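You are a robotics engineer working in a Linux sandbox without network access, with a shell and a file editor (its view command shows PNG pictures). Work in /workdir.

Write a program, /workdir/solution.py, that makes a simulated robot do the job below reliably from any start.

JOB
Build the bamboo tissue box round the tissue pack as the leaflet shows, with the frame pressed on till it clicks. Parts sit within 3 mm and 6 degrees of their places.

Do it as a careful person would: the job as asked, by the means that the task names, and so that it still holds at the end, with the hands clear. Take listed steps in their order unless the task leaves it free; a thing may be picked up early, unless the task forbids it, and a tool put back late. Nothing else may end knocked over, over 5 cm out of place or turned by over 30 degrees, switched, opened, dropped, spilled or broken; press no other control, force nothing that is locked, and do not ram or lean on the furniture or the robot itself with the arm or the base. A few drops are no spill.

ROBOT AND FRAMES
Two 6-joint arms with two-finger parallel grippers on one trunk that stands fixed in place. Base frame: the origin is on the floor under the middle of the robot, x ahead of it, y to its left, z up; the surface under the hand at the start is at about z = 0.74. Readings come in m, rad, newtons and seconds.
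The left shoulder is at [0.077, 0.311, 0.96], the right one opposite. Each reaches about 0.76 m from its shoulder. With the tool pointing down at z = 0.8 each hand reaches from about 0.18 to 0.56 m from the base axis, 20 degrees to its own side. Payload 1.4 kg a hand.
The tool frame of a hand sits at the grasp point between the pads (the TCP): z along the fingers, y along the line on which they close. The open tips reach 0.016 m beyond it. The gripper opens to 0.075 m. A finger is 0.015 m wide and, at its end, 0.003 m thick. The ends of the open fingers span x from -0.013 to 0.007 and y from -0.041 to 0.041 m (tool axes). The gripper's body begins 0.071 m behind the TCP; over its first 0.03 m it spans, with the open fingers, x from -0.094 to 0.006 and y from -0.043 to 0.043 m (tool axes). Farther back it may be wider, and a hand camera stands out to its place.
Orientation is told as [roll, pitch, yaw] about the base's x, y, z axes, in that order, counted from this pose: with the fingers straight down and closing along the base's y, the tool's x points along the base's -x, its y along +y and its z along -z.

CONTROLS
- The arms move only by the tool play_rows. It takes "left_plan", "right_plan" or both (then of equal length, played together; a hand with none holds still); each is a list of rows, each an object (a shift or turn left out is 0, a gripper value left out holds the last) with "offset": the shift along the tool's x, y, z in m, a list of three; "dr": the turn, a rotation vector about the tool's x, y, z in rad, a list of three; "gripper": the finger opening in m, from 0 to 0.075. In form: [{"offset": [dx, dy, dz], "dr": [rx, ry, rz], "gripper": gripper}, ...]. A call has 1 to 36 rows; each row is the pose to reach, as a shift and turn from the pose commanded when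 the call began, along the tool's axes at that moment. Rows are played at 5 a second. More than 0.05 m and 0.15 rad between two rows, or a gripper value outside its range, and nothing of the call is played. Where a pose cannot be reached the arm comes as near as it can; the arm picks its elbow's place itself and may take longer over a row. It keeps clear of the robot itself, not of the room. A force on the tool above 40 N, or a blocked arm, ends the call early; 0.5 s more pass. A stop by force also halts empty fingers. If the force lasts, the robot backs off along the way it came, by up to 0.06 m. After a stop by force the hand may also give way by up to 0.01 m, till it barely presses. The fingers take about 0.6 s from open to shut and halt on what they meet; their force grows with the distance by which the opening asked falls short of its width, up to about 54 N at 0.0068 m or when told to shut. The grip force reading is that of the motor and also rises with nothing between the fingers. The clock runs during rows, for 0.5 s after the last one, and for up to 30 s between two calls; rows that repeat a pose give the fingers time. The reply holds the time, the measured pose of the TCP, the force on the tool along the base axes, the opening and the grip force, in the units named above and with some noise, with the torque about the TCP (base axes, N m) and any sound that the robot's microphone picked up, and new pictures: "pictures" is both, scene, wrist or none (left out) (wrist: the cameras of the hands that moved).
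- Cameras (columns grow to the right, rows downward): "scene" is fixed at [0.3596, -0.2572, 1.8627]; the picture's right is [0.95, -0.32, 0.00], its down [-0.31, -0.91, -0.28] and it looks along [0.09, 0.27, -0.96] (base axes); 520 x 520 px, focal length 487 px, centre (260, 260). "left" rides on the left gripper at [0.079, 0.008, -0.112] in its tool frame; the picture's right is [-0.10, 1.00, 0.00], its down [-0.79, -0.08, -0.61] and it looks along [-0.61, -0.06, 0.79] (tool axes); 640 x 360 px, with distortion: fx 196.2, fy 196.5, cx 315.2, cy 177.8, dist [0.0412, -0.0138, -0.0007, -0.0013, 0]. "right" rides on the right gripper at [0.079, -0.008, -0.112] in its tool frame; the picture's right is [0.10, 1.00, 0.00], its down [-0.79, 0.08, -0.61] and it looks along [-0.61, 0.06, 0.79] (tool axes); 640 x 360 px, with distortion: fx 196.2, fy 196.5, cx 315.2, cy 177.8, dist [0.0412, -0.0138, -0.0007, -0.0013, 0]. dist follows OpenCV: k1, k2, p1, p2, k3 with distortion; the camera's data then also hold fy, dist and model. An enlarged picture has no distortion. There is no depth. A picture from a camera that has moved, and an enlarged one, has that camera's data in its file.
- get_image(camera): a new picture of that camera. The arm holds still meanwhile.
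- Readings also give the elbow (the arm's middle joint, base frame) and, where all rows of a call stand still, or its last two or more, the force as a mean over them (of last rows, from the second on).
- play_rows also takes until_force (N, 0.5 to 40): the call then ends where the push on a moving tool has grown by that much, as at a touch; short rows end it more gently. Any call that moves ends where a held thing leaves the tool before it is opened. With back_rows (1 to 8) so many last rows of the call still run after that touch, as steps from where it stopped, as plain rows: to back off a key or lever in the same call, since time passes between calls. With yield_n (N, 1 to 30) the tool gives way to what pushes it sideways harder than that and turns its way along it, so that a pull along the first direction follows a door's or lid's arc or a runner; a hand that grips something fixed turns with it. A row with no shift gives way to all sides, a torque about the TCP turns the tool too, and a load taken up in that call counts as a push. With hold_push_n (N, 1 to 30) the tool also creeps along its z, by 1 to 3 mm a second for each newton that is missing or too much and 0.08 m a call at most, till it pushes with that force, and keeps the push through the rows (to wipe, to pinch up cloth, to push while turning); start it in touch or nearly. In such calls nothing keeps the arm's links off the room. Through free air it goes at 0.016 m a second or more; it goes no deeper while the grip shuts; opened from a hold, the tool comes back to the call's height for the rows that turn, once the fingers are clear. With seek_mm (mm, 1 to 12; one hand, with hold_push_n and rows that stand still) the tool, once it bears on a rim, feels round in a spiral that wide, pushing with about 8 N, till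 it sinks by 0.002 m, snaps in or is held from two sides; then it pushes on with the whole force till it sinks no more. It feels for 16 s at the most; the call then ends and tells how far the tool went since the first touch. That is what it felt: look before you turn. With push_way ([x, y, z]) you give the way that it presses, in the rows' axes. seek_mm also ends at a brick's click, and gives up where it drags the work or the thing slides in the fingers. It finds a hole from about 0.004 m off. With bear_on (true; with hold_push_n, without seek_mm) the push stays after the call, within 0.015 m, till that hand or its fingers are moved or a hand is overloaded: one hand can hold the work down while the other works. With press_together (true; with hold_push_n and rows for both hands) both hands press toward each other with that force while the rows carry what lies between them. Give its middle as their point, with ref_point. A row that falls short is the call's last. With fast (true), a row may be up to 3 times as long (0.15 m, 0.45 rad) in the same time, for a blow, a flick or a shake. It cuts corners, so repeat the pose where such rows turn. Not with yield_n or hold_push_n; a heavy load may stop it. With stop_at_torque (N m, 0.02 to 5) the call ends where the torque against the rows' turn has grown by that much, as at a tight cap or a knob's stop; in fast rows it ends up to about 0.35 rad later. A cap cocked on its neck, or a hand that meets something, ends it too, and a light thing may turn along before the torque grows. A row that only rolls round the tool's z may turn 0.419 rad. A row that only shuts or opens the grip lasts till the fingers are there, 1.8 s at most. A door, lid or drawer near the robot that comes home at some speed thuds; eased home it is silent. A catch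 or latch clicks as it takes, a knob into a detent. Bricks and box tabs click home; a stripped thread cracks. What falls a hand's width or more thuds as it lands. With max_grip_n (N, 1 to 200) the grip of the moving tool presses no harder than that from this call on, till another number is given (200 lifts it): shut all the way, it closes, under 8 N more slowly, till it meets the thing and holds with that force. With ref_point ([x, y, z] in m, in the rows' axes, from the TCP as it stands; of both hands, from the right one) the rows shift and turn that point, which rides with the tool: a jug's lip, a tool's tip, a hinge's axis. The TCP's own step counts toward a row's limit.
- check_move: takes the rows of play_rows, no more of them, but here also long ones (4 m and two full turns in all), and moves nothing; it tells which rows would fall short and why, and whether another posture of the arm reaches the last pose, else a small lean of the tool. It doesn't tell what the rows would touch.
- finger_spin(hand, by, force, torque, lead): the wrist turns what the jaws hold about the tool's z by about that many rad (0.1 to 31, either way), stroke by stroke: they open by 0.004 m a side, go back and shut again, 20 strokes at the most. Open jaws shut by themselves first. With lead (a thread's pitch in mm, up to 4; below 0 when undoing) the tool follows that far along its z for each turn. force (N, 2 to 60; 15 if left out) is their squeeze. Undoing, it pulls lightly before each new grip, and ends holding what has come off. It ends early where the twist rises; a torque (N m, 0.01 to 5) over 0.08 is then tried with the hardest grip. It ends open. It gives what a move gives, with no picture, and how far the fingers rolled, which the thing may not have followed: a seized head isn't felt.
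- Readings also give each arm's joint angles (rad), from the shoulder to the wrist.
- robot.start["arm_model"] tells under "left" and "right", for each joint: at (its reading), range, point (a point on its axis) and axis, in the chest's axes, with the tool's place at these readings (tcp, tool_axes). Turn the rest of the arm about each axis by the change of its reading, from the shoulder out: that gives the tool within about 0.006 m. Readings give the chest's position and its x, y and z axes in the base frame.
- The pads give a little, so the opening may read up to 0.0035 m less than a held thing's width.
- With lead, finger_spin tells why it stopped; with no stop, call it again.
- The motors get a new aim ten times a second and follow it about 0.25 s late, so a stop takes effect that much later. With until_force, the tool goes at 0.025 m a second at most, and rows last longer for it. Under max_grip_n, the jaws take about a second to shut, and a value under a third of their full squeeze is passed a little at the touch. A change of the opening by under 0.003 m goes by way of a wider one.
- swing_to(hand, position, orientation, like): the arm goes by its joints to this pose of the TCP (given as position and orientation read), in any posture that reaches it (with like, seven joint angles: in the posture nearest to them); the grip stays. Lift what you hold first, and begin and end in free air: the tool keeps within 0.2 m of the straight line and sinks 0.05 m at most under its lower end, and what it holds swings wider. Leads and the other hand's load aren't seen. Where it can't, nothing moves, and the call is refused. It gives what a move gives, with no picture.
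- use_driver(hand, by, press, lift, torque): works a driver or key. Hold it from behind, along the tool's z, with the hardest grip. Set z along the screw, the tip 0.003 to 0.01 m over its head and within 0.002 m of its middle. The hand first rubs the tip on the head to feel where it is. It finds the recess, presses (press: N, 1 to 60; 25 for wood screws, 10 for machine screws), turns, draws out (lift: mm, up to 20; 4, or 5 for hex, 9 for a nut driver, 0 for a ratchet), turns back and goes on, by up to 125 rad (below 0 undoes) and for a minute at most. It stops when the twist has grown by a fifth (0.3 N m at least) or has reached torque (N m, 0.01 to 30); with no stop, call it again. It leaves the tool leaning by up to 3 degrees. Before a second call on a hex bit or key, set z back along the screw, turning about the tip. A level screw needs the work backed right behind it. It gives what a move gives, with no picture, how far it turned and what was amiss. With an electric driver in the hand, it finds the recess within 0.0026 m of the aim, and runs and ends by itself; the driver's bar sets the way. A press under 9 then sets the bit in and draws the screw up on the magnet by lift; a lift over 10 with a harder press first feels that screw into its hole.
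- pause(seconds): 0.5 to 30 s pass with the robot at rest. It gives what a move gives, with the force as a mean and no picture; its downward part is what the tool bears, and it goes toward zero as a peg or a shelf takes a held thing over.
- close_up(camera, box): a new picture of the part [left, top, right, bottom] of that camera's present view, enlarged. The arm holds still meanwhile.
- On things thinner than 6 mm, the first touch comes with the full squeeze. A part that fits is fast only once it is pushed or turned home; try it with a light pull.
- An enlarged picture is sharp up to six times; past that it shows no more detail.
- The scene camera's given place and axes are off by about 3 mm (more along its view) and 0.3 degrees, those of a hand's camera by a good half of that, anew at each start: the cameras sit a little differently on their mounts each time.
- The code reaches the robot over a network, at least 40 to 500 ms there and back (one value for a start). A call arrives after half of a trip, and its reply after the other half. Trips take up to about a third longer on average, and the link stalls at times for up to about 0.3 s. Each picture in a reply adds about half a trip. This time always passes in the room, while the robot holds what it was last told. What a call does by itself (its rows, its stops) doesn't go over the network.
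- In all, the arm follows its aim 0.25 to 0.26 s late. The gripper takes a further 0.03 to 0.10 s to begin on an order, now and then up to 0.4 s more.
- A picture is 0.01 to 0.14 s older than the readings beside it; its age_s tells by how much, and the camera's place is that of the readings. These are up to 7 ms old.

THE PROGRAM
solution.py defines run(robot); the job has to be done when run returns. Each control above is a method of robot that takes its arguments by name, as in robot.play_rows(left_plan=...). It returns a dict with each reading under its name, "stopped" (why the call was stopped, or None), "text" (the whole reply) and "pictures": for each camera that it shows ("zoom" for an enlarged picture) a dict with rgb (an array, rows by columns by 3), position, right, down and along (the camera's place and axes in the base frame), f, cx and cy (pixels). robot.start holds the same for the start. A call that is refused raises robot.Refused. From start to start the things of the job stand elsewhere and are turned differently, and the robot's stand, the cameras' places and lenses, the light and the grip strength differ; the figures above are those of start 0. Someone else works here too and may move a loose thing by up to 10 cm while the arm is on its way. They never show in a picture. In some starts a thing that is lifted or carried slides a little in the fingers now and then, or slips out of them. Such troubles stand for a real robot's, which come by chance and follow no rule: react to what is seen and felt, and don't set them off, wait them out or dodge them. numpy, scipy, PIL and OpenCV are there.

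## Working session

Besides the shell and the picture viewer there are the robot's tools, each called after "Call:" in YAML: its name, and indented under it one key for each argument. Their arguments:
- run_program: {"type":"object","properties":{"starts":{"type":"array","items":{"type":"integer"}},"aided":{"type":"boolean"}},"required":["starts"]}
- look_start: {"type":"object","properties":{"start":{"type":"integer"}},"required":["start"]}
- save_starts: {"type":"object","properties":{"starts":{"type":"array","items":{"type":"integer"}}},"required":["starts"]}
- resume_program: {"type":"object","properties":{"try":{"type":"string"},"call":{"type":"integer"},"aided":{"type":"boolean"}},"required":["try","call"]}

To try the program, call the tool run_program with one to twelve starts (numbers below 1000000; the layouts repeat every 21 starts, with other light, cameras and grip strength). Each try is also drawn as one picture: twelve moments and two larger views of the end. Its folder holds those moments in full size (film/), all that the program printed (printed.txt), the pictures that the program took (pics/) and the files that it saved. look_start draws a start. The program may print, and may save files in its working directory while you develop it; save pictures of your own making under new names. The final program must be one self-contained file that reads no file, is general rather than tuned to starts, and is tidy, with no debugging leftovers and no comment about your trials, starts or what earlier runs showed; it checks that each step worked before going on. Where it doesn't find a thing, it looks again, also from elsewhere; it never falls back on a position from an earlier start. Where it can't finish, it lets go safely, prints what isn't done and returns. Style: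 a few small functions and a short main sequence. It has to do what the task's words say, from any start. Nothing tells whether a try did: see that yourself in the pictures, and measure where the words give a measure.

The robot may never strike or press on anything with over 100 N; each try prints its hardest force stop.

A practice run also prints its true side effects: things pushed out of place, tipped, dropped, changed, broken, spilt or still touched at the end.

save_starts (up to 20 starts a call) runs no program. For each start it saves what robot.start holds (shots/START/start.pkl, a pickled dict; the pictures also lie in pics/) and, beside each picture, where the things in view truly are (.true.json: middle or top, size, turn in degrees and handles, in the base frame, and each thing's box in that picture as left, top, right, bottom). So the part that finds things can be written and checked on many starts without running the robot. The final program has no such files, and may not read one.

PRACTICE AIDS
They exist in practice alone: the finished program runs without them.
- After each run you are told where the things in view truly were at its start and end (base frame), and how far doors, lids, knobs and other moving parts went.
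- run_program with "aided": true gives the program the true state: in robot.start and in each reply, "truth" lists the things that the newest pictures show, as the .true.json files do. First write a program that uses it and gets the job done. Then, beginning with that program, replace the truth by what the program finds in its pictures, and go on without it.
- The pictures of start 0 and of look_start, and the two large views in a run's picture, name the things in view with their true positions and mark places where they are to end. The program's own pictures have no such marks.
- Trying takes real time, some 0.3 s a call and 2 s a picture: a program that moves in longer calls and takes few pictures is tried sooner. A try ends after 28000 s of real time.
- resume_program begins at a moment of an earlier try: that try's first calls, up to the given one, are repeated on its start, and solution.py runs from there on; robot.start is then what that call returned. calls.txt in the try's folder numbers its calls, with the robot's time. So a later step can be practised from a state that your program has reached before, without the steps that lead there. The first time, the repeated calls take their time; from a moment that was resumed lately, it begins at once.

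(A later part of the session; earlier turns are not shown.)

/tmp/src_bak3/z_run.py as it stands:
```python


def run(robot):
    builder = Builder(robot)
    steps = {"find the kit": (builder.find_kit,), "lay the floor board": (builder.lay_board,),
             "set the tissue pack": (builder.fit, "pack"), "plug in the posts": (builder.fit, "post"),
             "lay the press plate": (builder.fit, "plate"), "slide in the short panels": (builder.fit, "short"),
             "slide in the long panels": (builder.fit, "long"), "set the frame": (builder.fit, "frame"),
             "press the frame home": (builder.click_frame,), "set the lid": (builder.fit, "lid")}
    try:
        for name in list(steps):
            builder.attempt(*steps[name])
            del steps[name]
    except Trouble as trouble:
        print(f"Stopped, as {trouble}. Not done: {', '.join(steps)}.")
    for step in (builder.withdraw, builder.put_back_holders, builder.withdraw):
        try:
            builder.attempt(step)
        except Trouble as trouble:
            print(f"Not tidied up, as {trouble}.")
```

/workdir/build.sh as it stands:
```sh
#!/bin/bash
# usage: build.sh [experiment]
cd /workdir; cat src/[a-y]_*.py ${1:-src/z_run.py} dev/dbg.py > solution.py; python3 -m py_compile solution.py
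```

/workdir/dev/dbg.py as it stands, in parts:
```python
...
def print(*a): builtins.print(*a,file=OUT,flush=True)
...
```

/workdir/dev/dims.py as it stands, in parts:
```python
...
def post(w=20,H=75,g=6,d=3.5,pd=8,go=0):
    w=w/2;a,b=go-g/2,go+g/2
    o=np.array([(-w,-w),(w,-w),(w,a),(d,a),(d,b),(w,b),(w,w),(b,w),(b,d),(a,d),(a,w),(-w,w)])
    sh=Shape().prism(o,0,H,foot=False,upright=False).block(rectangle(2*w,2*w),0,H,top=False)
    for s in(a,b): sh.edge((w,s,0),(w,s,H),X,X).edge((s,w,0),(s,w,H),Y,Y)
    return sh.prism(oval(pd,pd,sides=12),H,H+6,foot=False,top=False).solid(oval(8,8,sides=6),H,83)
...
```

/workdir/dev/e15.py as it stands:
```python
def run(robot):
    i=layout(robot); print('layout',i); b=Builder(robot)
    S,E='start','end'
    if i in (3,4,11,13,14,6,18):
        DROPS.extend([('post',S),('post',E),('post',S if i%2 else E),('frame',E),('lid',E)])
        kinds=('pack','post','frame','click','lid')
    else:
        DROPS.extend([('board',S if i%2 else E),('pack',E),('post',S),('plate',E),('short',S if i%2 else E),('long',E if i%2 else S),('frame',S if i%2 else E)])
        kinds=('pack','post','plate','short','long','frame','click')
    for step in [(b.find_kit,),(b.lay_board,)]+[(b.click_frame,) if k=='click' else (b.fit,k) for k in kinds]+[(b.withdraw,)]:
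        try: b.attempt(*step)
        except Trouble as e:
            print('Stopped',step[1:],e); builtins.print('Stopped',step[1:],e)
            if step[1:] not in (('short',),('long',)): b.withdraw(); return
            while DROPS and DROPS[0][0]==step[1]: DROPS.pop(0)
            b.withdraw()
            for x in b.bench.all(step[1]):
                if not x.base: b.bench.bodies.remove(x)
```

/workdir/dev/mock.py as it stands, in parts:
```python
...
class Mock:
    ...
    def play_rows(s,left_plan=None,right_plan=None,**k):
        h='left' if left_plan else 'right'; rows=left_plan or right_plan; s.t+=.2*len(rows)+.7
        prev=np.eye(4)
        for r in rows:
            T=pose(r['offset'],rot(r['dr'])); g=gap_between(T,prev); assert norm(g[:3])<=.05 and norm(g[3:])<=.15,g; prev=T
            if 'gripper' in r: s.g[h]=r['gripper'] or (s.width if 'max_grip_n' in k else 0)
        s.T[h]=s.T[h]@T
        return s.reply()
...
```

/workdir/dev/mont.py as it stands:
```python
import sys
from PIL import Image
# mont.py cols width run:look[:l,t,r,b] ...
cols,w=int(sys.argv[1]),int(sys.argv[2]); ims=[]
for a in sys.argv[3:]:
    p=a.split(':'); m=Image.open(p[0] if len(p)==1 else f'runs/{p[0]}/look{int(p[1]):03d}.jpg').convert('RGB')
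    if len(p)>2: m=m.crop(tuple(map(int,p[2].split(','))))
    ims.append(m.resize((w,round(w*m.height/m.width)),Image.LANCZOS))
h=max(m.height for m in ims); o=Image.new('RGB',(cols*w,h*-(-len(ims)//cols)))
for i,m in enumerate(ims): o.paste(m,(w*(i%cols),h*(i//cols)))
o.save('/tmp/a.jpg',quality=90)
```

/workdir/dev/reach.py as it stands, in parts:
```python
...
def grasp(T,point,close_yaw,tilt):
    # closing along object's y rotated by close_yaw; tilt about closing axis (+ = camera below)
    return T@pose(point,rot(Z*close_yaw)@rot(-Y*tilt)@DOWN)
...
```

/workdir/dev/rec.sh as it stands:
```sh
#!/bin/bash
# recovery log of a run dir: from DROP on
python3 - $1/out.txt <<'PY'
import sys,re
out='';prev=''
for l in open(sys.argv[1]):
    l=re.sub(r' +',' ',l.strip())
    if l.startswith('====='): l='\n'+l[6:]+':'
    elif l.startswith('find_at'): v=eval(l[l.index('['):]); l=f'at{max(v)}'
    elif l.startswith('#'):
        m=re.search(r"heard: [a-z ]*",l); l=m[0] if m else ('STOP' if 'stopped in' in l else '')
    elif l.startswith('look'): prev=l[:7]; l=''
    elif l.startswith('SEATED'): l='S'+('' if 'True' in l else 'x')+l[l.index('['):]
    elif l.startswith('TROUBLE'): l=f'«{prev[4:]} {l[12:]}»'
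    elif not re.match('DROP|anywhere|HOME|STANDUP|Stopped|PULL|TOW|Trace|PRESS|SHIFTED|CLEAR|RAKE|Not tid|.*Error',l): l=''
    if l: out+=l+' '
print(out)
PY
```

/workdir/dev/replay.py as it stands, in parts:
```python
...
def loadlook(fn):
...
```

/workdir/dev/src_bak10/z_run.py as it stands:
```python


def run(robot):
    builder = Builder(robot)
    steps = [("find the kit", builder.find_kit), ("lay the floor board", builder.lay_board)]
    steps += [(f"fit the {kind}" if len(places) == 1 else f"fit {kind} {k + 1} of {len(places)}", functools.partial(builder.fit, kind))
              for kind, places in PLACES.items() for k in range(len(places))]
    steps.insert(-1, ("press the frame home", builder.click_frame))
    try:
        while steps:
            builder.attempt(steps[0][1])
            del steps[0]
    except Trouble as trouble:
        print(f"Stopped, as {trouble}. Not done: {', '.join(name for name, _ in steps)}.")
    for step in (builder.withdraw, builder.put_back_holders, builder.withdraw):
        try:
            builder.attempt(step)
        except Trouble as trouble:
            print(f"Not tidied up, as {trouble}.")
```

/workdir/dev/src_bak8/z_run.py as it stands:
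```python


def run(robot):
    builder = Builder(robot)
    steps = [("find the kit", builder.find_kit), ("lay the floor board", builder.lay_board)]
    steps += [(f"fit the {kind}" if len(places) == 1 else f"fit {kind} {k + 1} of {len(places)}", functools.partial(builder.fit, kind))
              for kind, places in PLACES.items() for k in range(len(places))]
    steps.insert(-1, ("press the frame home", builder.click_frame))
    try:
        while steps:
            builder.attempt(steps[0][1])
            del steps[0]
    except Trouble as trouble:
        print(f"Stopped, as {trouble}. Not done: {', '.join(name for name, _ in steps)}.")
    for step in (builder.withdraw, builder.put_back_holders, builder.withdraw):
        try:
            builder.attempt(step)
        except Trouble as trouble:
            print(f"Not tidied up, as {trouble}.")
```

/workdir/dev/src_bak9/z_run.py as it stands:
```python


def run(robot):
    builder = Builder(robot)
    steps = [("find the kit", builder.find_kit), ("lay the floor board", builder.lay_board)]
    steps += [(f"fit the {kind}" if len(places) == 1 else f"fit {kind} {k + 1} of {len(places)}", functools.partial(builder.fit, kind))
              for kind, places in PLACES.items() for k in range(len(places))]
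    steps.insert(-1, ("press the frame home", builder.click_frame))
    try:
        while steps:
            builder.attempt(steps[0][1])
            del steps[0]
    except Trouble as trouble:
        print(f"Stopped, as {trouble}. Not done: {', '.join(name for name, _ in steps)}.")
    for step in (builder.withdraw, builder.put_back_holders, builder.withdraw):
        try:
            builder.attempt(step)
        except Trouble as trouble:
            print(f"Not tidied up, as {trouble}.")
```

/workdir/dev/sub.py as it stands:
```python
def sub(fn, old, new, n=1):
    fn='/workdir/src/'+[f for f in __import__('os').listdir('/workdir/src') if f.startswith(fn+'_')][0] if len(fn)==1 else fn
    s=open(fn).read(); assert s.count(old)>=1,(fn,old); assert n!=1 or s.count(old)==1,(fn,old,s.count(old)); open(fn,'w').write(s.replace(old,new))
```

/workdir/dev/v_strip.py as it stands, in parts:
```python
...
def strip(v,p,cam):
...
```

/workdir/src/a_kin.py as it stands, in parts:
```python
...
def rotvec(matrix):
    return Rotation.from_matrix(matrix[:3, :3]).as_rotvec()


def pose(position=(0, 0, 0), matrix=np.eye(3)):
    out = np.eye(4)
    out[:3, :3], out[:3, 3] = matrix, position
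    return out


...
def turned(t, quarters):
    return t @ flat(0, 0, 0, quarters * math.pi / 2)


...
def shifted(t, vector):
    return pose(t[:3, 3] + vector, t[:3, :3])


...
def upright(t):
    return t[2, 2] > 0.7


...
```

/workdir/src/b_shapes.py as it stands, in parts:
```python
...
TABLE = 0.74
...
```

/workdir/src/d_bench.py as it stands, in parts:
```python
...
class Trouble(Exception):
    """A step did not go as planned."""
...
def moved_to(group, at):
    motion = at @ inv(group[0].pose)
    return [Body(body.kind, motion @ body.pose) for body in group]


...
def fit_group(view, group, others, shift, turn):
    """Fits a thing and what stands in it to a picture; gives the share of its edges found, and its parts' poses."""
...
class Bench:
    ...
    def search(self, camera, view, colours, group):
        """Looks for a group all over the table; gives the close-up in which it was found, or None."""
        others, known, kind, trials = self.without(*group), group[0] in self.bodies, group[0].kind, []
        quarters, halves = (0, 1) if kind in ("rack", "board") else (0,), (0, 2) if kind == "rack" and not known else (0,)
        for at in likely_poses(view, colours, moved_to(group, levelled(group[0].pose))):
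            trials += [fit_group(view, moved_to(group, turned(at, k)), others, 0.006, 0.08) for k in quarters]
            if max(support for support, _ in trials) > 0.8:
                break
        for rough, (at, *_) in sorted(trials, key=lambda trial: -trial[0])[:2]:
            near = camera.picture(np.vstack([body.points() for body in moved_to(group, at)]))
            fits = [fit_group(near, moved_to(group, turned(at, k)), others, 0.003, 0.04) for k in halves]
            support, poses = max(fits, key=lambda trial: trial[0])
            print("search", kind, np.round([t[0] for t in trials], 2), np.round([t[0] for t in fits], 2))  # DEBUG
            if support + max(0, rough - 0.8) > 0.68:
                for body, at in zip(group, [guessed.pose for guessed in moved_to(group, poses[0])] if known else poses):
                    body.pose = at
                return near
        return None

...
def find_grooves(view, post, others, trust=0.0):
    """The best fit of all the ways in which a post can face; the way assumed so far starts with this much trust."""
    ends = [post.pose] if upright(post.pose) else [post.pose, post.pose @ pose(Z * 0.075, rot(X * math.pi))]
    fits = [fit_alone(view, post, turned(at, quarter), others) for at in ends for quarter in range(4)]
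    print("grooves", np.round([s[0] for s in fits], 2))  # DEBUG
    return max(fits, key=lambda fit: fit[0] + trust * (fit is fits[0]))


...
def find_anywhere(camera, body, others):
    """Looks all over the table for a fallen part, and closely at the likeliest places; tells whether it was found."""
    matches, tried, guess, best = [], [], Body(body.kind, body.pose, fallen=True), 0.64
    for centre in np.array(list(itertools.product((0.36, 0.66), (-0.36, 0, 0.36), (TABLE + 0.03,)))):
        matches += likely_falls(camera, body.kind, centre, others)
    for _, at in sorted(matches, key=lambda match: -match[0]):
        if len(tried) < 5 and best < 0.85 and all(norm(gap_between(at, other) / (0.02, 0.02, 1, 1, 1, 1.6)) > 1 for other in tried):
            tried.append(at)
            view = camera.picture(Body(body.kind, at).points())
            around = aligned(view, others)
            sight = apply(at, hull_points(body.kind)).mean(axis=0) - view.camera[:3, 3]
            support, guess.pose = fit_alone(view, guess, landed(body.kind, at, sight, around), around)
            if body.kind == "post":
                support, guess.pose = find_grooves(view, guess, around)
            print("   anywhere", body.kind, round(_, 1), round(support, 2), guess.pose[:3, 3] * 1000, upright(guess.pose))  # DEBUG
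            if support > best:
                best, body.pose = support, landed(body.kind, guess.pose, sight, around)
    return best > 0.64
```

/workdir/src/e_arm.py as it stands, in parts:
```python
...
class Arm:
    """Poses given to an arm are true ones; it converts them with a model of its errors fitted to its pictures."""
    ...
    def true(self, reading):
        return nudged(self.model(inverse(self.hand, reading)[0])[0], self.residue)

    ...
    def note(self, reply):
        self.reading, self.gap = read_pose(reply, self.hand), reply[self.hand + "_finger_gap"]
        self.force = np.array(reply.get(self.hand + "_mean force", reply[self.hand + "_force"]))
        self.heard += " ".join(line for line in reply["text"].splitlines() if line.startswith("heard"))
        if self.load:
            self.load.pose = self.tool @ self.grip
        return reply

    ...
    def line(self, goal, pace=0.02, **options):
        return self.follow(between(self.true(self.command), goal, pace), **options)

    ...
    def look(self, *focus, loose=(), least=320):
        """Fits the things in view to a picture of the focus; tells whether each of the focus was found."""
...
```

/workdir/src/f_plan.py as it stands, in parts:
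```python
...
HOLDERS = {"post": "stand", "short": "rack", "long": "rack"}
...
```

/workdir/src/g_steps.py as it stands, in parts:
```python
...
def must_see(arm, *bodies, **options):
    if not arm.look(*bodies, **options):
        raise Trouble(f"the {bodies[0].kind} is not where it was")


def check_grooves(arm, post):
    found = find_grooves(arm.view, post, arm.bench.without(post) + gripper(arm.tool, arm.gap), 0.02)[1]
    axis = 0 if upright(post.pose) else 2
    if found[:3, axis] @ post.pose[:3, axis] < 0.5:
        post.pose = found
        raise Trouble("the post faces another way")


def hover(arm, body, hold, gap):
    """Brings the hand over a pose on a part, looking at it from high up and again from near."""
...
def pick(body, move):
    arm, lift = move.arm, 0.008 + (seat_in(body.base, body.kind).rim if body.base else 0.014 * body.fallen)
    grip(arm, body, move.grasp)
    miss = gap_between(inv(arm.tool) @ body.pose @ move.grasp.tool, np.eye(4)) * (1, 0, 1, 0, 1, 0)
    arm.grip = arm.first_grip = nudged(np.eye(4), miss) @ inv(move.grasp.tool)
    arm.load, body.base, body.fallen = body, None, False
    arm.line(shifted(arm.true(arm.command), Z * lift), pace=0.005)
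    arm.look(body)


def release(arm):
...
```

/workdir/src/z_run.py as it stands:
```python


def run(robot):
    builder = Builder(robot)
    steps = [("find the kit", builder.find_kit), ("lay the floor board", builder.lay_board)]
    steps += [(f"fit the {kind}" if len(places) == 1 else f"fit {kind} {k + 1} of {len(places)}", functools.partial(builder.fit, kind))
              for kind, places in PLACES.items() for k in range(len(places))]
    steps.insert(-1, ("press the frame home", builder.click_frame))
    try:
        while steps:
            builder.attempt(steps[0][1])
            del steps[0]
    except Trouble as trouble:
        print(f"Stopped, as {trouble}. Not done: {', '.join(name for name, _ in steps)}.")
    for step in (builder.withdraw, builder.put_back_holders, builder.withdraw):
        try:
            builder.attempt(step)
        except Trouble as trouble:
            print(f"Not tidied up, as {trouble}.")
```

View /tmp/a.jpg

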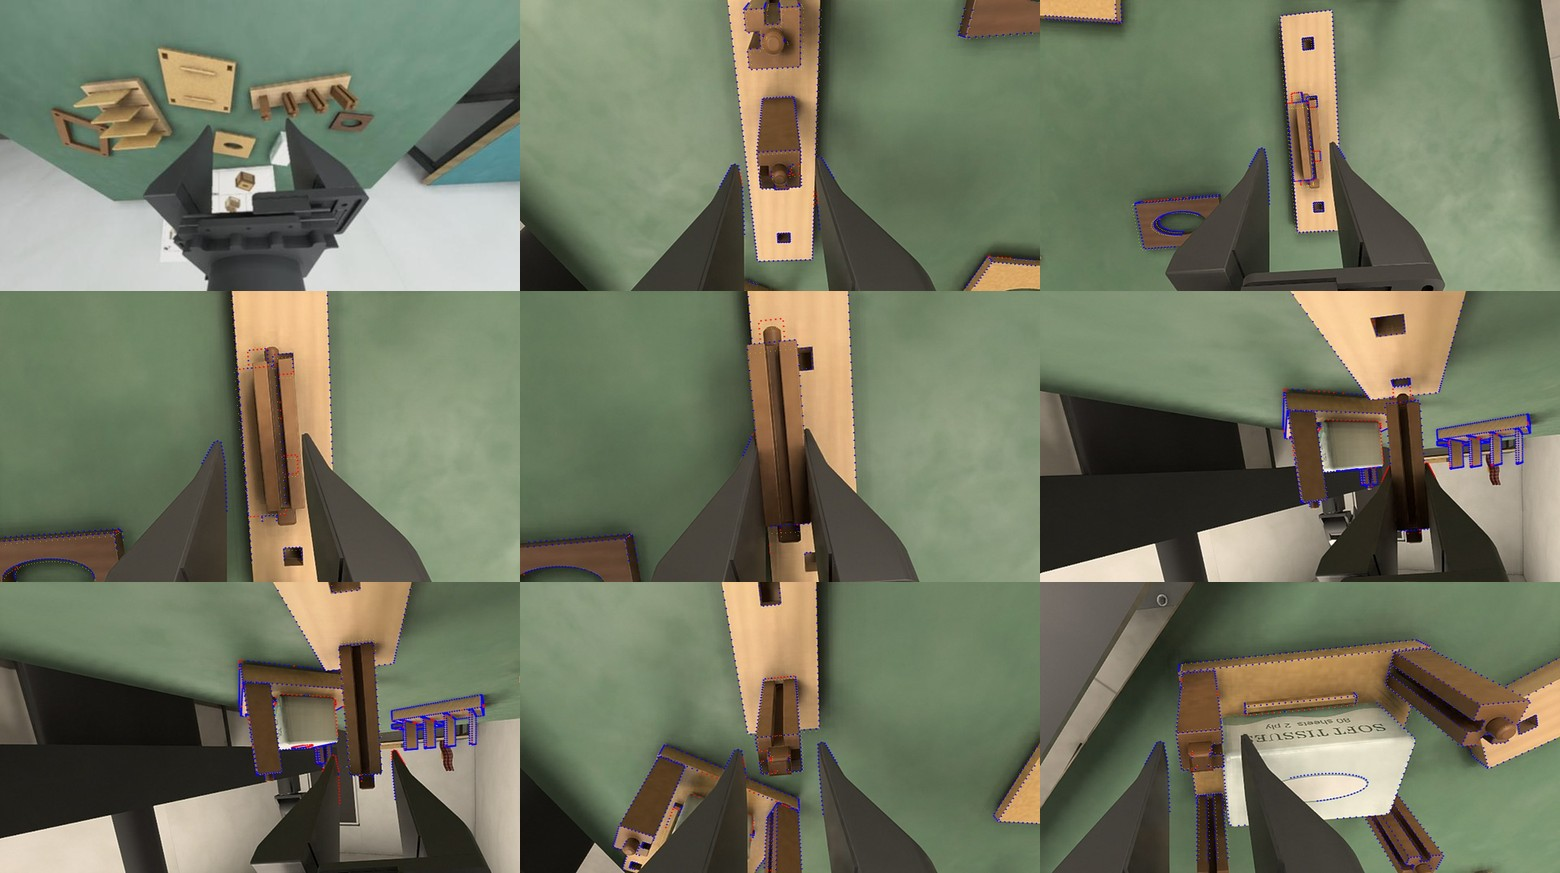

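```bash
cd /workdir && export OMP_NUM_THREADS=1 OPENBLAS_NUM_THREADS=1 && cat dev/replay.py | head -30; for s in 141 150 133 136; do echo "-- $s"; dev/rec.sh runs/032_start$s | grep "«\|STANDUP\|HOME" | cut -c1-420; done; grep -B8 "TROUBLE something lies" runs/032_start144/out.txt | cut -c1-200; grep -c STANDUP runs/*/out.txt | grep -v ":0"
```

```text
exec(open('dev/lib.py').read())
def mm(t): return np.r_[t[:3]*1000,np.degrees(t[3:])].round(2)
def loadlook(fn):
    d=pickle.load(open(fn,'rb'))
    v=View(dict(rgb=d['rgb'],f=d['f'],cx=d['centre'][0]+.5,cy=d['centre'][1]+.5),d['camera'])
    B=[Body(k,p,shape=SHAPES.get(k,SHAPES['post'])) for k,p,h,b in d['bodies'] if k not in('finger','palm')]
    meta=[x for x in d['bodies'] if x[0] not in('finger','palm')]
    for b,m in zip(B,meta):
        b.base=next((x for x in B if x.kind==m[3]),None)
    held=[b for b,m in zip(B,meta) if m[2]]
    return d,v,B,held,gripper(d['tool'],d['gap'])
-- 141
post: «053 post has been moved» 
post: S[-0.3 0.5 0.6 0.1 0.4 0.1] S[-3.2 1.4 2.1 0.5 0.8 -0.8] S[-3.1 0.9 2.3 0.4 0.8 -0.3] «066 post does not sit in its place» at(0.91, 11) 
post: HOME? post [-0.8 1.2 -0.9 1.6 0.9 0.2] 
-- 150
plate: S[-0.4 -4.7 -0.4 -0.3 -0.1 -0. ] S[ 0. -4.7 -1. -0.3 -0.2 -0.1] «058 plate does not sit in its place» at(0.89, 1) 
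plate: HOME? plate [ 2.6 -4. -0. 0. 0. 0. ] S[ 0.5 -0.3 -1.2 -0.1 -0.3 -0.1] 
-- 133
post: STOP «036 post slipped out» at(0.3, 16) at(0.49, 7) at(0.95, 5) 
-- 136
STOP «013 board slipped out» at(0.8, 21) anywhere board 185.2 0.85 [356.92 68.99 740.31] True STOP STOP 
post: heard: thud «030 post slipped out» at(0.36, 3) at(0.51, 11) at(0.94, 8) 
  look024 l tool [-0.1  0.1 -0.2  0.2  0.3  0. ] | pack 0.54/48 [ 0.7 -0.3  0.6 -0.3 -0.6 -0. ]
    #141 t281.6 play_ l n36  [0.3962, 0.4217, 0.9206] F [1.9, 0.6, -0.5] gap 0.0577 19.9 
    #142 t283.3 play_ l n5  [0.402, 0.4246, 0.8015] F [-0.4, 0.0, 2.0] gap 0.0577 20.3 
   wide pack 0.54 0.54 5.1 [-0.1  0.1 -0.1 -0.   1.7  0.2]
   wide pack 0.54 0.55 5.8 [-0.2  0.  -0.1  0.1  1.7  0.4]
  look025 l tool [-0.5  0.6  2.5 -0.  -0.4  0.2] | pack 0.54/43 [-0.1  0.1  0.2 -0.7  1.4 -0.1]
    #145 t287.5 play_ l n6 {'until_force': 8} [0.4134, 0.4272, 0.7972] F [-1.6, -0.1, 0.1] gap 0.0577 20.8 ["stopped in row 6 (left hand): the force on the tool changed by as much as was asked; the co
    #146 t288.5 play_ l n1 {'until_force': 8} [0.4152, 0.4275, 0.7967] F [-2.4, 0.0, 4.3] gap 0.0577 20.0 
TROUBLE something lies under the pack
runs/025_start25/out.txt:8
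runs/025_start32/out.txt:4
runs/025_start39/out.txt:6
runs/025_start48/out.txt:3
runs/032_start153/out.txt:1
```

```bash
cd /workdir && python3 dev/mont.py 3 520 032_start141:52 032_start141:53 032_start141:65 032_start150:55 032_start150:56 032_start150:57 032_start144:23 032_start144:24 032_start144:25; awk '/===== plate/{c=1} /TROUBLE/{if(c)exit} c' runs/032_start150/out.txt | grep -v "^    #" | cut -c1-190;  awk '/look061/{c=1} /TROUBLE/{if(c)exit} c' runs/032_start141/out.txt | grep -v "^    #" | cut -c1-190; grep -B6 "TROUBLE the post has been" runs/032_start141/out.txt | cut -c1-190
```

```text
===== plate
PLAN plate ('left', 0.16, array([-3.5,  0. , 18.4]), 0.4) None
  look052 l tool [-0.   0.9  1.  -0.3  0.2  0. ] | plate 0.96/109 [-0.  -0.6  0.  -0.  -0.  -0.1]
  look053 l tool [ 0.  -0.5  0.3  0.   0.1 -0. ] | plate 0.96/146 [ 0.   0.4 -0.   0.   0.   0.2]
   at [ 0.  -0.8  0.4  0.1  0.1 -0.1] plate -0.8 0
   wide plate 0.89 0.88 0.1 [-0.4 -0.1  0.   0.1 -0.1 -0.1]
  look054 l tool [0. 0. 0. 0. 0. 0.] | plate 0.89/129 [ 0.4 -0.   0.1 -0.1 -0.1  0. ]
   wide plate 0.89 0.89 1.0 [-0.7 -0.1  0.7  0.  -0.6 -0.2]
  look055 l tool [-0.1  0.3  0.3 -0.4  0.2 -0.1] | board 0.84/32 [ 0.3  0.4  0.   0.   0.  -0.1] | plate 0.89/110 [ 0.3  0.3 -0.   0.3 -0.4  0.1]
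   wide plate 0.74 0.74 0.7 [-0.6 -0.1  0.7  0.1 -0.6 -0.2]
  look056 l tool [-0.5 -0.5 -0.1 -0.   0.  -0.2] | board 0.94/56 [ 0.1  0.3  0.   0.   0.  -0.1] | plate 0.74/108 [ 0.4  0.3 -0.2  0.2 -0.4  0.2]
   tried [-0.7 -0.4  0.2] grip [-0.9 -0.1 -0.5  0.  -0.5 -0.2]
   down -2 top -0.2 off [0. 0. 0.] [-0.4 -0.1 -0.3  0.   0.2  0.2] [-0.1 -0.8  2.4]
   down -2 top -0.2 off [0. 0. 0.] [-0.3 -0.  -0.3  0.   0.2  0.2] [-0.35 -0.21  2.35]
  look057 l tool [ 0.5  0.2 -0.1  0.1  0.2  0.2] | board 0.80/47 [ 0.   0.2  0.  -0.  -0.   0.2] | plate 0.80/134 [ 3.1 -3.5 -0.4 -0.2 -0.2  0.2]
SEATED plate True [-0.4 -4.7 -0.4 -0.3 -0.1 -0. ]
  look058 l tool [ 0.1  0.4 -0.3 -0.1 -0.2  0.1] | board 0.93/52 [ 0.1 -0.2 -0.  -0.  -0.   0.1] | plate 0.79/140 [ 3.4 -3.4 -1.  -0.1 -0.4 -0. ]
SEATED plate True [ 0.  -4.7 -1.  -0.3 -0.2 -0.1]
  look061 l tool [-0.2  0.5  0.1 -0.1 -0.   0. ] | post 0.94/57 [ 0.4  0.  -0.   0.1  0.1 -0.3]
grooves [0.94 0.89 0.64 0.67]
   at [ 0.7 -0.8  0.6  0.1  0.  -0.1] post -0.9 0
   wide post 0.92 0.93 0.2 [ 0.3 -0.3 -0.5  0.2 -0.2 -0.1]
  look062 l tool [ 0.4  0.8 -0.3  0.   0.2  0.1] | post 0.92/44 [-0.1 -0.4  0.  -0.2 -0.   0.1]
   wide post 0.84 0.92 -0.1 [ 0.8  0.5 -2.1 -0.3 -0.8  0.1]
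  look063 l tool [-1.3 -1.   0.3 -0.3 -0.1 -0. ] | board 0.72/99 [ 1.5  1.1 -0.  -0.  -0.  -0.1] | post 0.84/48 [ 0.3 -0.3 -0.1 -0.1 -0.2  0.1]
   wide post 0.91 0.91 -2.8 [-0.1 -0.5  0.5  0.3  0.1 -0.2]
  look064 l tool [ 0.6  0.6 -0.3 -0.1 -0.2 -0. ] | board 0.84/77 [-0.8 -0.6  0.   0.   0.   0.1] | post 0.91/46 [ 0.3 -0.4 -0.1 -0.2 -0.3  0.1]
   tried [0.9 1.5 0.1] grip [ 0.9 -0.5 -0.1  0.3 -0.1 -0.2]
   down 3 top 4.9 off [0. 0. 0.] [-0.5  0.3  4.9  0.2  0.2 -0.1] [-0.5  2.4 -0.6]
   down -2 top -0.2 off [0. 0. 0.] [-0.1  0.5 -0.2  0.2  0.2 -0.1] [-0.4 -0.5  0.9]
  look065 l tool [-1.3 -0.4 -0.3 -0.2 -0.2 -0.1] | board 0.82/94 [ 0.7  0.4 -0.   0.   0.   0.2] | post 0.94/59 [-2.5 -1.1  2.1 -0.2  0.9 -0.6]
SEATED post True [-3.2  1.4  2.1  0.5  0.8 -0.8]
  look066 l tool [ 0.6  0.3 -0.3  0.2  0.   0.1] | board 0.85/108 [-0.1  0.1  0.  -0.  -0.  -0.2] | post 0.88/51 [-2.9 -1.3  2.3 -0.3  0.8 -0.5]
SEATED post True [-3.1  0.9  2.3  0.4  0.8 -0.3]
SEATED post True [ 1.4 -0.1 -1.2  0.  -0.3  0.2]
===== post
PLAN post None ('left', 0.64, array([-0.  , -1.43, 63.53]), 0.8)
    #259 t513.3 play_ l n2  [0.3162, 0.0901, 0.8929] F [-2.2, 2.5, -0.7] gap 0.0342 0.1 
    #260 t518.0 play_ l n19  [0.5631, 0.0459, 0.8888] F [-1.5, 1.3, 0.2] gap 0.0342 0.0 
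  look053 l tool [ 1.  -0.1  0.9  0.1  0.4 -0.2] | stand 0.96/46 [-0.4 -0.2  0.   0.  -0.   0.1]
TROUBLE the post has been moved
```

View /tmp/a.jpg

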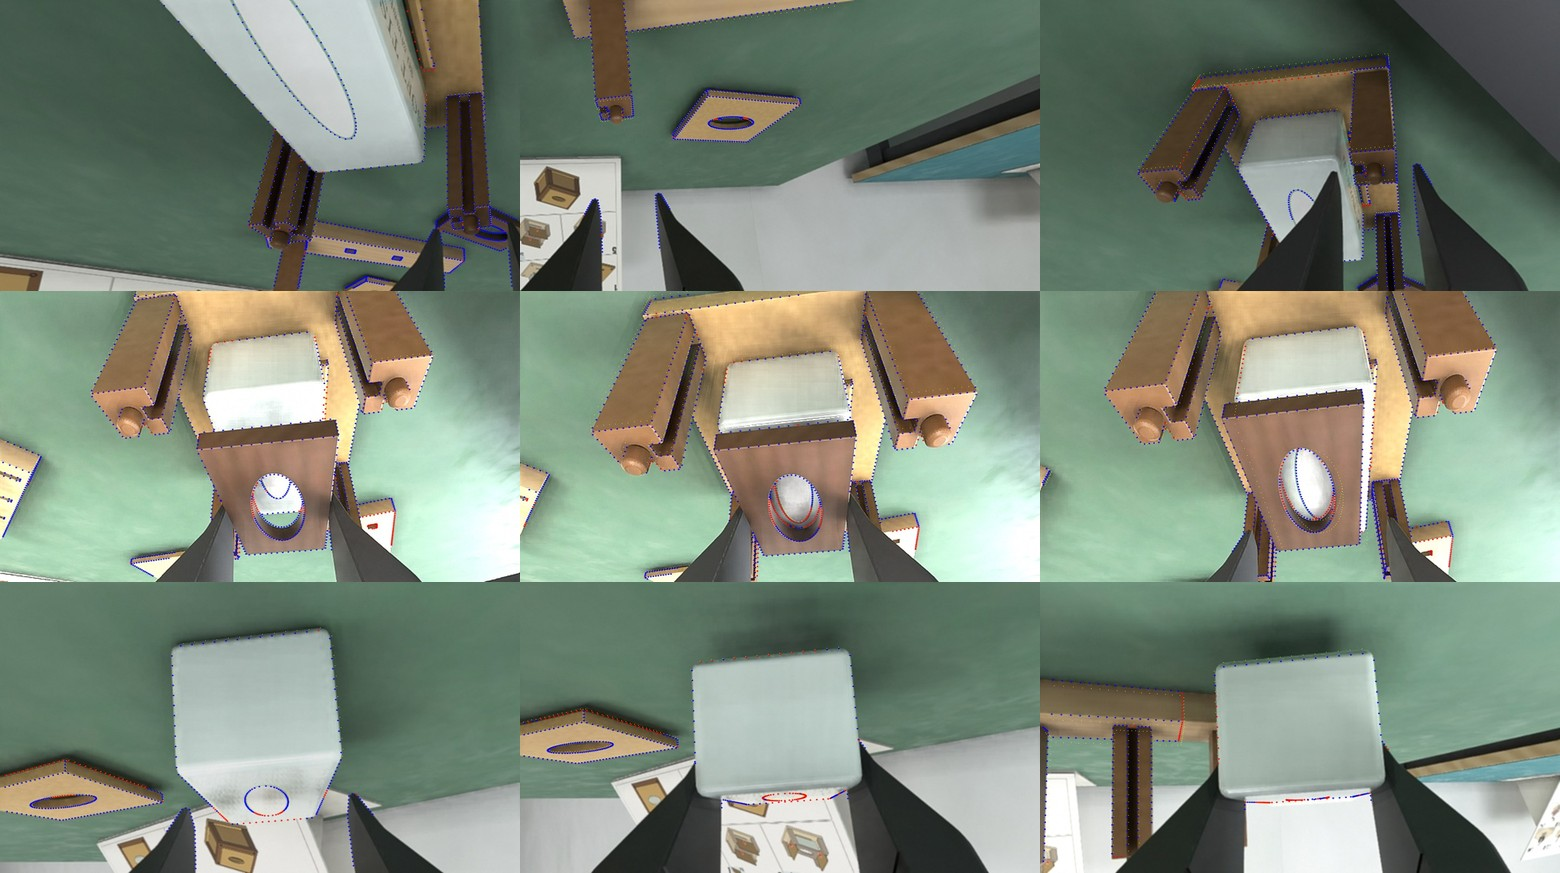

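```bash
cd /workdir && export OMP_NUM_THREADS=1 OPENBLAS_NUM_THREADS=1 && cat > dev/t_ends.py <<'E'
exec(open('dev/replay.py').read())
import builtins,re
for run in ['032_start153','025_start25','025_start32','025_start39','025_start48']+sys.argv[1:]:
    on=0
    for l in open(f'runs/{run}/out.txt'):
        if l.startswith('STANDUP'): on=3; builtins.print(run,l.strip())
        elif l.startswith('  look') and on:
            on-=1; n=l.split()[0]
            d,v,B,held,g=loadlook(f'runs/{run}/{n}.pkl')
            p=[b for b in B if b.kind=='post' and not upright(b.pose)]
            if not p: continue
            p=p[0]; p.fallen=not held
            builtins.print('  ',n,'held' if held else '    ',end=' ')
            find_grooves(v,p,[b for b in B if b is not p]+g)
E
python3 dev/t_ends.py | awk '/look/{gsub(/[\[\]]/," "); n=NF; a=0;b=0; for(i=n-7;i<=n-4;i++) if($i>a)a=$i; for(i=n-3;i<=n;i++) if($i>b)b=$i; printf "%s%s %.2f/%.2f  ", $1,($2=="held"?"H":""),a,b; next}{printf "\n%s %s: ",$1,$5}'
```

```text
032_start153 True: look050 0.85/0.88  look051 0.77/0.82  look052H 0.83/0.94  
025_start25 False: look025 0.93/0.93  look026 0.96/0.75  look027H 0.92/0.73  
025_start25 True: look029 0.93/0.86  look030 0.94/0.76  look031H 0.95/0.55  
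025_start25 False: look038 0.93/0.92  look039 0.89/0.87  look040H 0.89/0.88  
025_start25 True: look042 0.84/0.81  look043 0.82/0.69  look044H 0.96/0.71  
025_start25 False: look051 0.96/0.86  look052 0.91/0.84  look053H 0.90/0.83  
025_start25 True: look055 0.95/0.89  look056 0.94/0.80  
025_start25 True: look057 0.94/0.88  look058 0.95/0.80  
025_start25 True: look059 0.95/0.89  look060 0.94/0.79  look061H 0.97/0.70  
025_start32 True: look031 0.93/0.87  look032 0.95/0.85  
025_start32 True: look033 0.93/0.86  look034 0.96/0.84  
025_start32 True: look035 0.95/0.86  look036 0.96/0.84  look037H 0.97/0.72  
025_start32 True: look038 0.93/0.86  look039 0.94/0.85  look040H 0.97/0.70  
025_start39 False: look035 0.92/0.84  look036 0.93/0.80  look037H 0.92/0.70  
025_start39 True: look039 0.93/0.85  look040 0.94/0.85  
025_start39 True: look041 0.93/0.85  look042 0.95/0.77  look043H 0.96/0.56  
025_start39 False: look052 0.96/0.84  look053 0.94/0.81  
025_start39 False: look054 0.96/0.85  look055 0.93/0.81  look056H 0.93/0.84  
025_start39 True: look058 0.81/0.76  look059 0.78/0.61  
025_start48 True: look033 0.95/0.94  look034 0.96/0.82  look035H 0.87/0.78  
025_start48 False: look042 0.91/0.78  look043 0.93/0.74  look044H 0.91/0.61  
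025_start48 True: look046 0.92/0.83  look047 0.92/0.74  look048H 0.94/0.60  
```

```bash
cd /workdir && cat > /tmp/e5.py <<'E'
exec(open('dev/sub.py').read())
sub('g','''        post.pose = found
        raise Trouble("the post faces another way")''','''        post.pose = found
        if post is arm.load:
            arm.grip = arm.first_grip = inv(arm.tool) @ found
            arm.grasp = arm.grasp._replace(tool=inv(arm.grip))
        raise Trouble("the post faces another way")''')
sub('g','''    arm.line(shifted(arm.true(arm.command), Z * lift), pace=0.005)
    arm.look(body)
''','''    arm.line(shifted(arm.true(arm.command), Z * lift), pace=0.005)
    if arm.look(body) and body.kind == "post" and not upright(body.pose):
        check_grooves(arm, body)
''')
sub('g','''    if not arm.look(*bodies, **options):
        raise Trouble''','''    if not arm.look(*bodies, **options):
        if bodies[0].kind in HOLDERS:
            bodies[0].base, bodies[0].fallen = None, True
        raise Trouble''')
sub('d','''        quarters, halves = (0, 1) if kind in ("rack", "board") else (0,), (0, 2) if kind == "rack" and not known else (0,)
''','''        quarters, halves = (0, 1) if kind in ("rack", "board") else (0,), (0, 2) if kind == "rack" and not known else (0,)
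        skips = (0, -0.055, 0.055) if kind == "stand" else (0,)
''')
sub('d','''            fits = [fit_group(near, moved_to(group, turned(at, k)), others, 0.003, 0.04) for k in halves]''',
'''            fits = [fit_group(near, moved_to(group, turned(at, k) @ pose(X * skip)), others, 0.003, 0.04) for k in halves for skip in skips]''')
sub('d','''    for _, at in sorted(matches, key=lambda match: -match[0]):''','''    for _, at in sorted((match for match in matches if match[1][0, 3] < 0.81), key=lambda match: -match[0]):''')
E
python3 /tmp/e5.py; grep "search stand\|LOOKOUT" runs/032_start144/out.txt runs/032_start150/out.txt | cut -c1-150; head -40 runs/032_start144/out.txt | grep "look0" | cut -c1-150; cat dev/e15.py | sed -n '20,80p'
```

```text
runs/032_start144/out.txt:search stand [0.49] [0.51]
runs/032_start144/out.txt:LOOKOUT left stand False [500.   0.]
runs/032_start144/out.txt:search stand [0.58 0.38 0.68] [0.7]
runs/032_start144/out.txt:LOOKOUT left stand True [501.88 281.21]
runs/032_start144/out.txt:search stand [0.89] [0.72]
runs/032_start150/out.txt:search stand [0.6  0.26 0.03] [0.63]
runs/032_start150/out.txt:search stand [0.6  0.26 0.03] [0.45]
runs/032_start150/out.txt:LOOKOUT left stand False [500.   0.]
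runs/032_start150/out.txt:search stand [0.7  0.49 0.04] [0.74]
runs/032_start150/out.txt:LOOKOUT left stand True [391.78 262.25]
  look001 l tool [-1.9 11.8  3.5  2.7  2.7  3.7] | board 0.96/91 [ 0.3 -0.5  0.  -0.   0.  -0.1]
  look002 l tool [-4.5  1.6 -6.6  0.4 -0.4 -0.1] | rack 0.98/82 [ 0.1 -0.7 -0.  -0.   0.   0. ]
  look003 l tool [ 1.2  2.9 -4.6 -0.2  0.2 -0. ] | board 0.87/92 [ 0.4 -0.9  0.   0.  -0.   0.2]
  look004 l tool [-0.6 -0.4 -0.1  0.1  0.2 -0.2] | rack 0.95/58 [ 0.8  0.5  0.   0.   0.  -0. ]
  look005 l tool [ 0.3 -0.3  1.3  0.2 -0.2  0.1] | board 0.94/107 [ 0.2 -0.1  0.   0.  -0.  -0. ]
```

```bash
cd /workdir && cat > /tmp/e6.py <<'E'
exec(open('dev/sub.py').read())
sub('g','''        if bodies[0].kind in HOLDERS:
            bodies[0].base, bodies[0].fallen = None, True
''','')
sub('d','''turned(at, k) @ pose(X * skip)), others, 0.003, 0.04) for k in halves for skip in skips]''','''turned(at, k)), others, 0.003, 0.04) for k in halves]''')
sub('d','''moved_to(group, turned(at, k)), others, 0.006, 0.08) for k in quarters]''','''moved_to(group, turned(at, k) @ pose(X * skip)), others, 0.006, 0.08) for k in quarters for skip in skips]''')
E
python3 /tmp/e6.py; cat dev/e15.py; grep -h -B1 -A0 "slipped out" runs/032*/out.txt >/dev/null;  grep -H -B2 "slipped out" runs/032*/out.txt | grep "stopped in\|slipped" | sed 's/.*runs\///; s/\/out.txt//; s/the commanded pose.*//; s/ play_ / /; s/F \[[^]]*\]//' | cut -c1-130
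```

```text
def run(robot):
    i=layout(robot); print('layout',i); b=Builder(robot)
    S,E='start','end'
    if i in (3,4,11,13,14,6,18):
        DROPS.extend([('post',S),('post',E),('post',S if i%2 else E),('frame',E),('lid',E)])
        kinds=('pack','post','frame','click','lid')
    else:
        DROPS.extend([('board',S if i%2 else E),('pack',E),('post',S),('plate',E),('short',S if i%2 else E),('long',E if i%2 else S),('frame',S if i%2 else E)])
        kinds=('pack','post','plate','short','long','frame','click')
    for step in [(b.find_kit,),(b.lay_board,)]+[(b.click_frame,) if k=='click' else (b.fit,k) for k in kinds]+[(b.withdraw,)]:
        try: b.attempt(*step)
        except Trouble as e:
            print('Stopped',step[1:],e); builtins.print('Stopped',step[1:],e)
            if step[1:] not in (('short',),('long',)): b.withdraw(); return
            while DROPS and DROPS[0][0]==step[1]: DROPS.pop(0)
            b.withdraw()
            for x in b.bench.all(step[1]):
                if not x.base: b.bench.bodies.remove(x)
032_start133-    #185 t367.5 l n25  [0.4335, 0.2475, 0.9496]  gap 0.0001 38.4 ['stopped in row 8 (left hand): the held thing left 
032_start133:TROUBLE the post slipped out
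032_start136-    #68 t137.9 l n21  [0.3484, 0.0489, 0.9161]  gap 0.0001 39.3 ['stopped in row 9 (left hand): the held thing left t
032_start136:TROUBLE the board slipped out
032_start136-    #158 t272.2 l n25  [0.3973, 0.2526, 0.9528]  gap 0.0 38.6 ['heard: thud', 'stopped in row 9 (left hand): the held
032_start136:TROUBLE the post slipped out
032_start138-    #68 t147.4 l n23  [0.3136, -0.0371, 0.9163]  gap 0.0 40.7 ['stopped in row 7 (left hand): the held thing left the
032_start138:TROUBLE the board slipped out
032_start138-    #467 t789.7 l n22  [0.363, 0.1668, 0.8912]  gap 0.0 29.1 ['heard: thud', 'stopped in row 10 (left hand): the held
032_start138:TROUBLE the lid slipped out
032_start139-    #98 t171.6 l n28  [0.3827, 0.3677, 0.9137]  gap 0.0299 0.1 ['stopped in row 7 (left hand): the held thing left th
032_start139:TROUBLE the pack slipped out
032_start144-    #73 t158.5 l n18  [0.3341, -0.0089, 0.9157]  gap 0.0002 38.9 ['heard: thud', 'stopped in row 13 (left hand): the 
032_start144:TROUBLE the board slipped out
032_start144-    #115 t231.7 l n33  [0.6677, 0.2858, 0.9297]  gap 0.0335 0.0 ['stopped in row 8 (left hand): the held thing left t
032_start144:TROUBLE the pack slipped out
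032_start153-    #232 t441.3 l n36  [0.4311, 0.2264, 0.9449]  gap 0.0 42.3 ['heard: thud', 'stopped in row 9 (left hand): the held
032_start153:TROUBLE the post slipped out
```

```bash
cd /workdir && cat src/z_run.py > dev/e17.py && cat >> dev/e17.py <<'E'

_play=Arm.play; DROPS=[]; RNG=[None]; DONE=set()
def play(self,readings,gap=None,**o):
    b=self.load
    if b and DROPS and b.kind==DROPS[0] and len(readings)>15 and id(b) not in DONE and upright(b.pose) and b.pose[2,3]<TABLE+.05:
        DONE.add(id(b)); DROPS.pop(0)
        if DROPS and DROPS[0]=='skip': DROPS.pop(0); return _play(self,readings,gap,**o)
        k=int(RNG[0].integers(5,9)); print('DROP',b.kind,k)
        steps=[inv(self.command)@r for r in readings[:k+2]]
        rows=[{"offset":s[:3,3].tolist(),"dr":rotvec(s).tolist()} for s in steps]; rows[k]['gripper']=float(self.grasp.gap)
        self.note(self.robot.play_rows(**{self.hand+'_plan':rows})); self.command=readings[k+1]
        return _play(self,[self.command],0.0)
    return _play(self,readings,gap,**o)
Arm.play=play
_run0=run
def run(robot):
    RNG[0]=np.random.default_rng(int(robot.start['pictures']['scene']['rgb'].astype(np.int64).sum()))
    DROPS.extend(['post','post','skip','post','long','skip','long']); _run0(robot)
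E
./build.sh dev/e17.py; cp -r src dev/src_bak11
```

```text
(no output)
```

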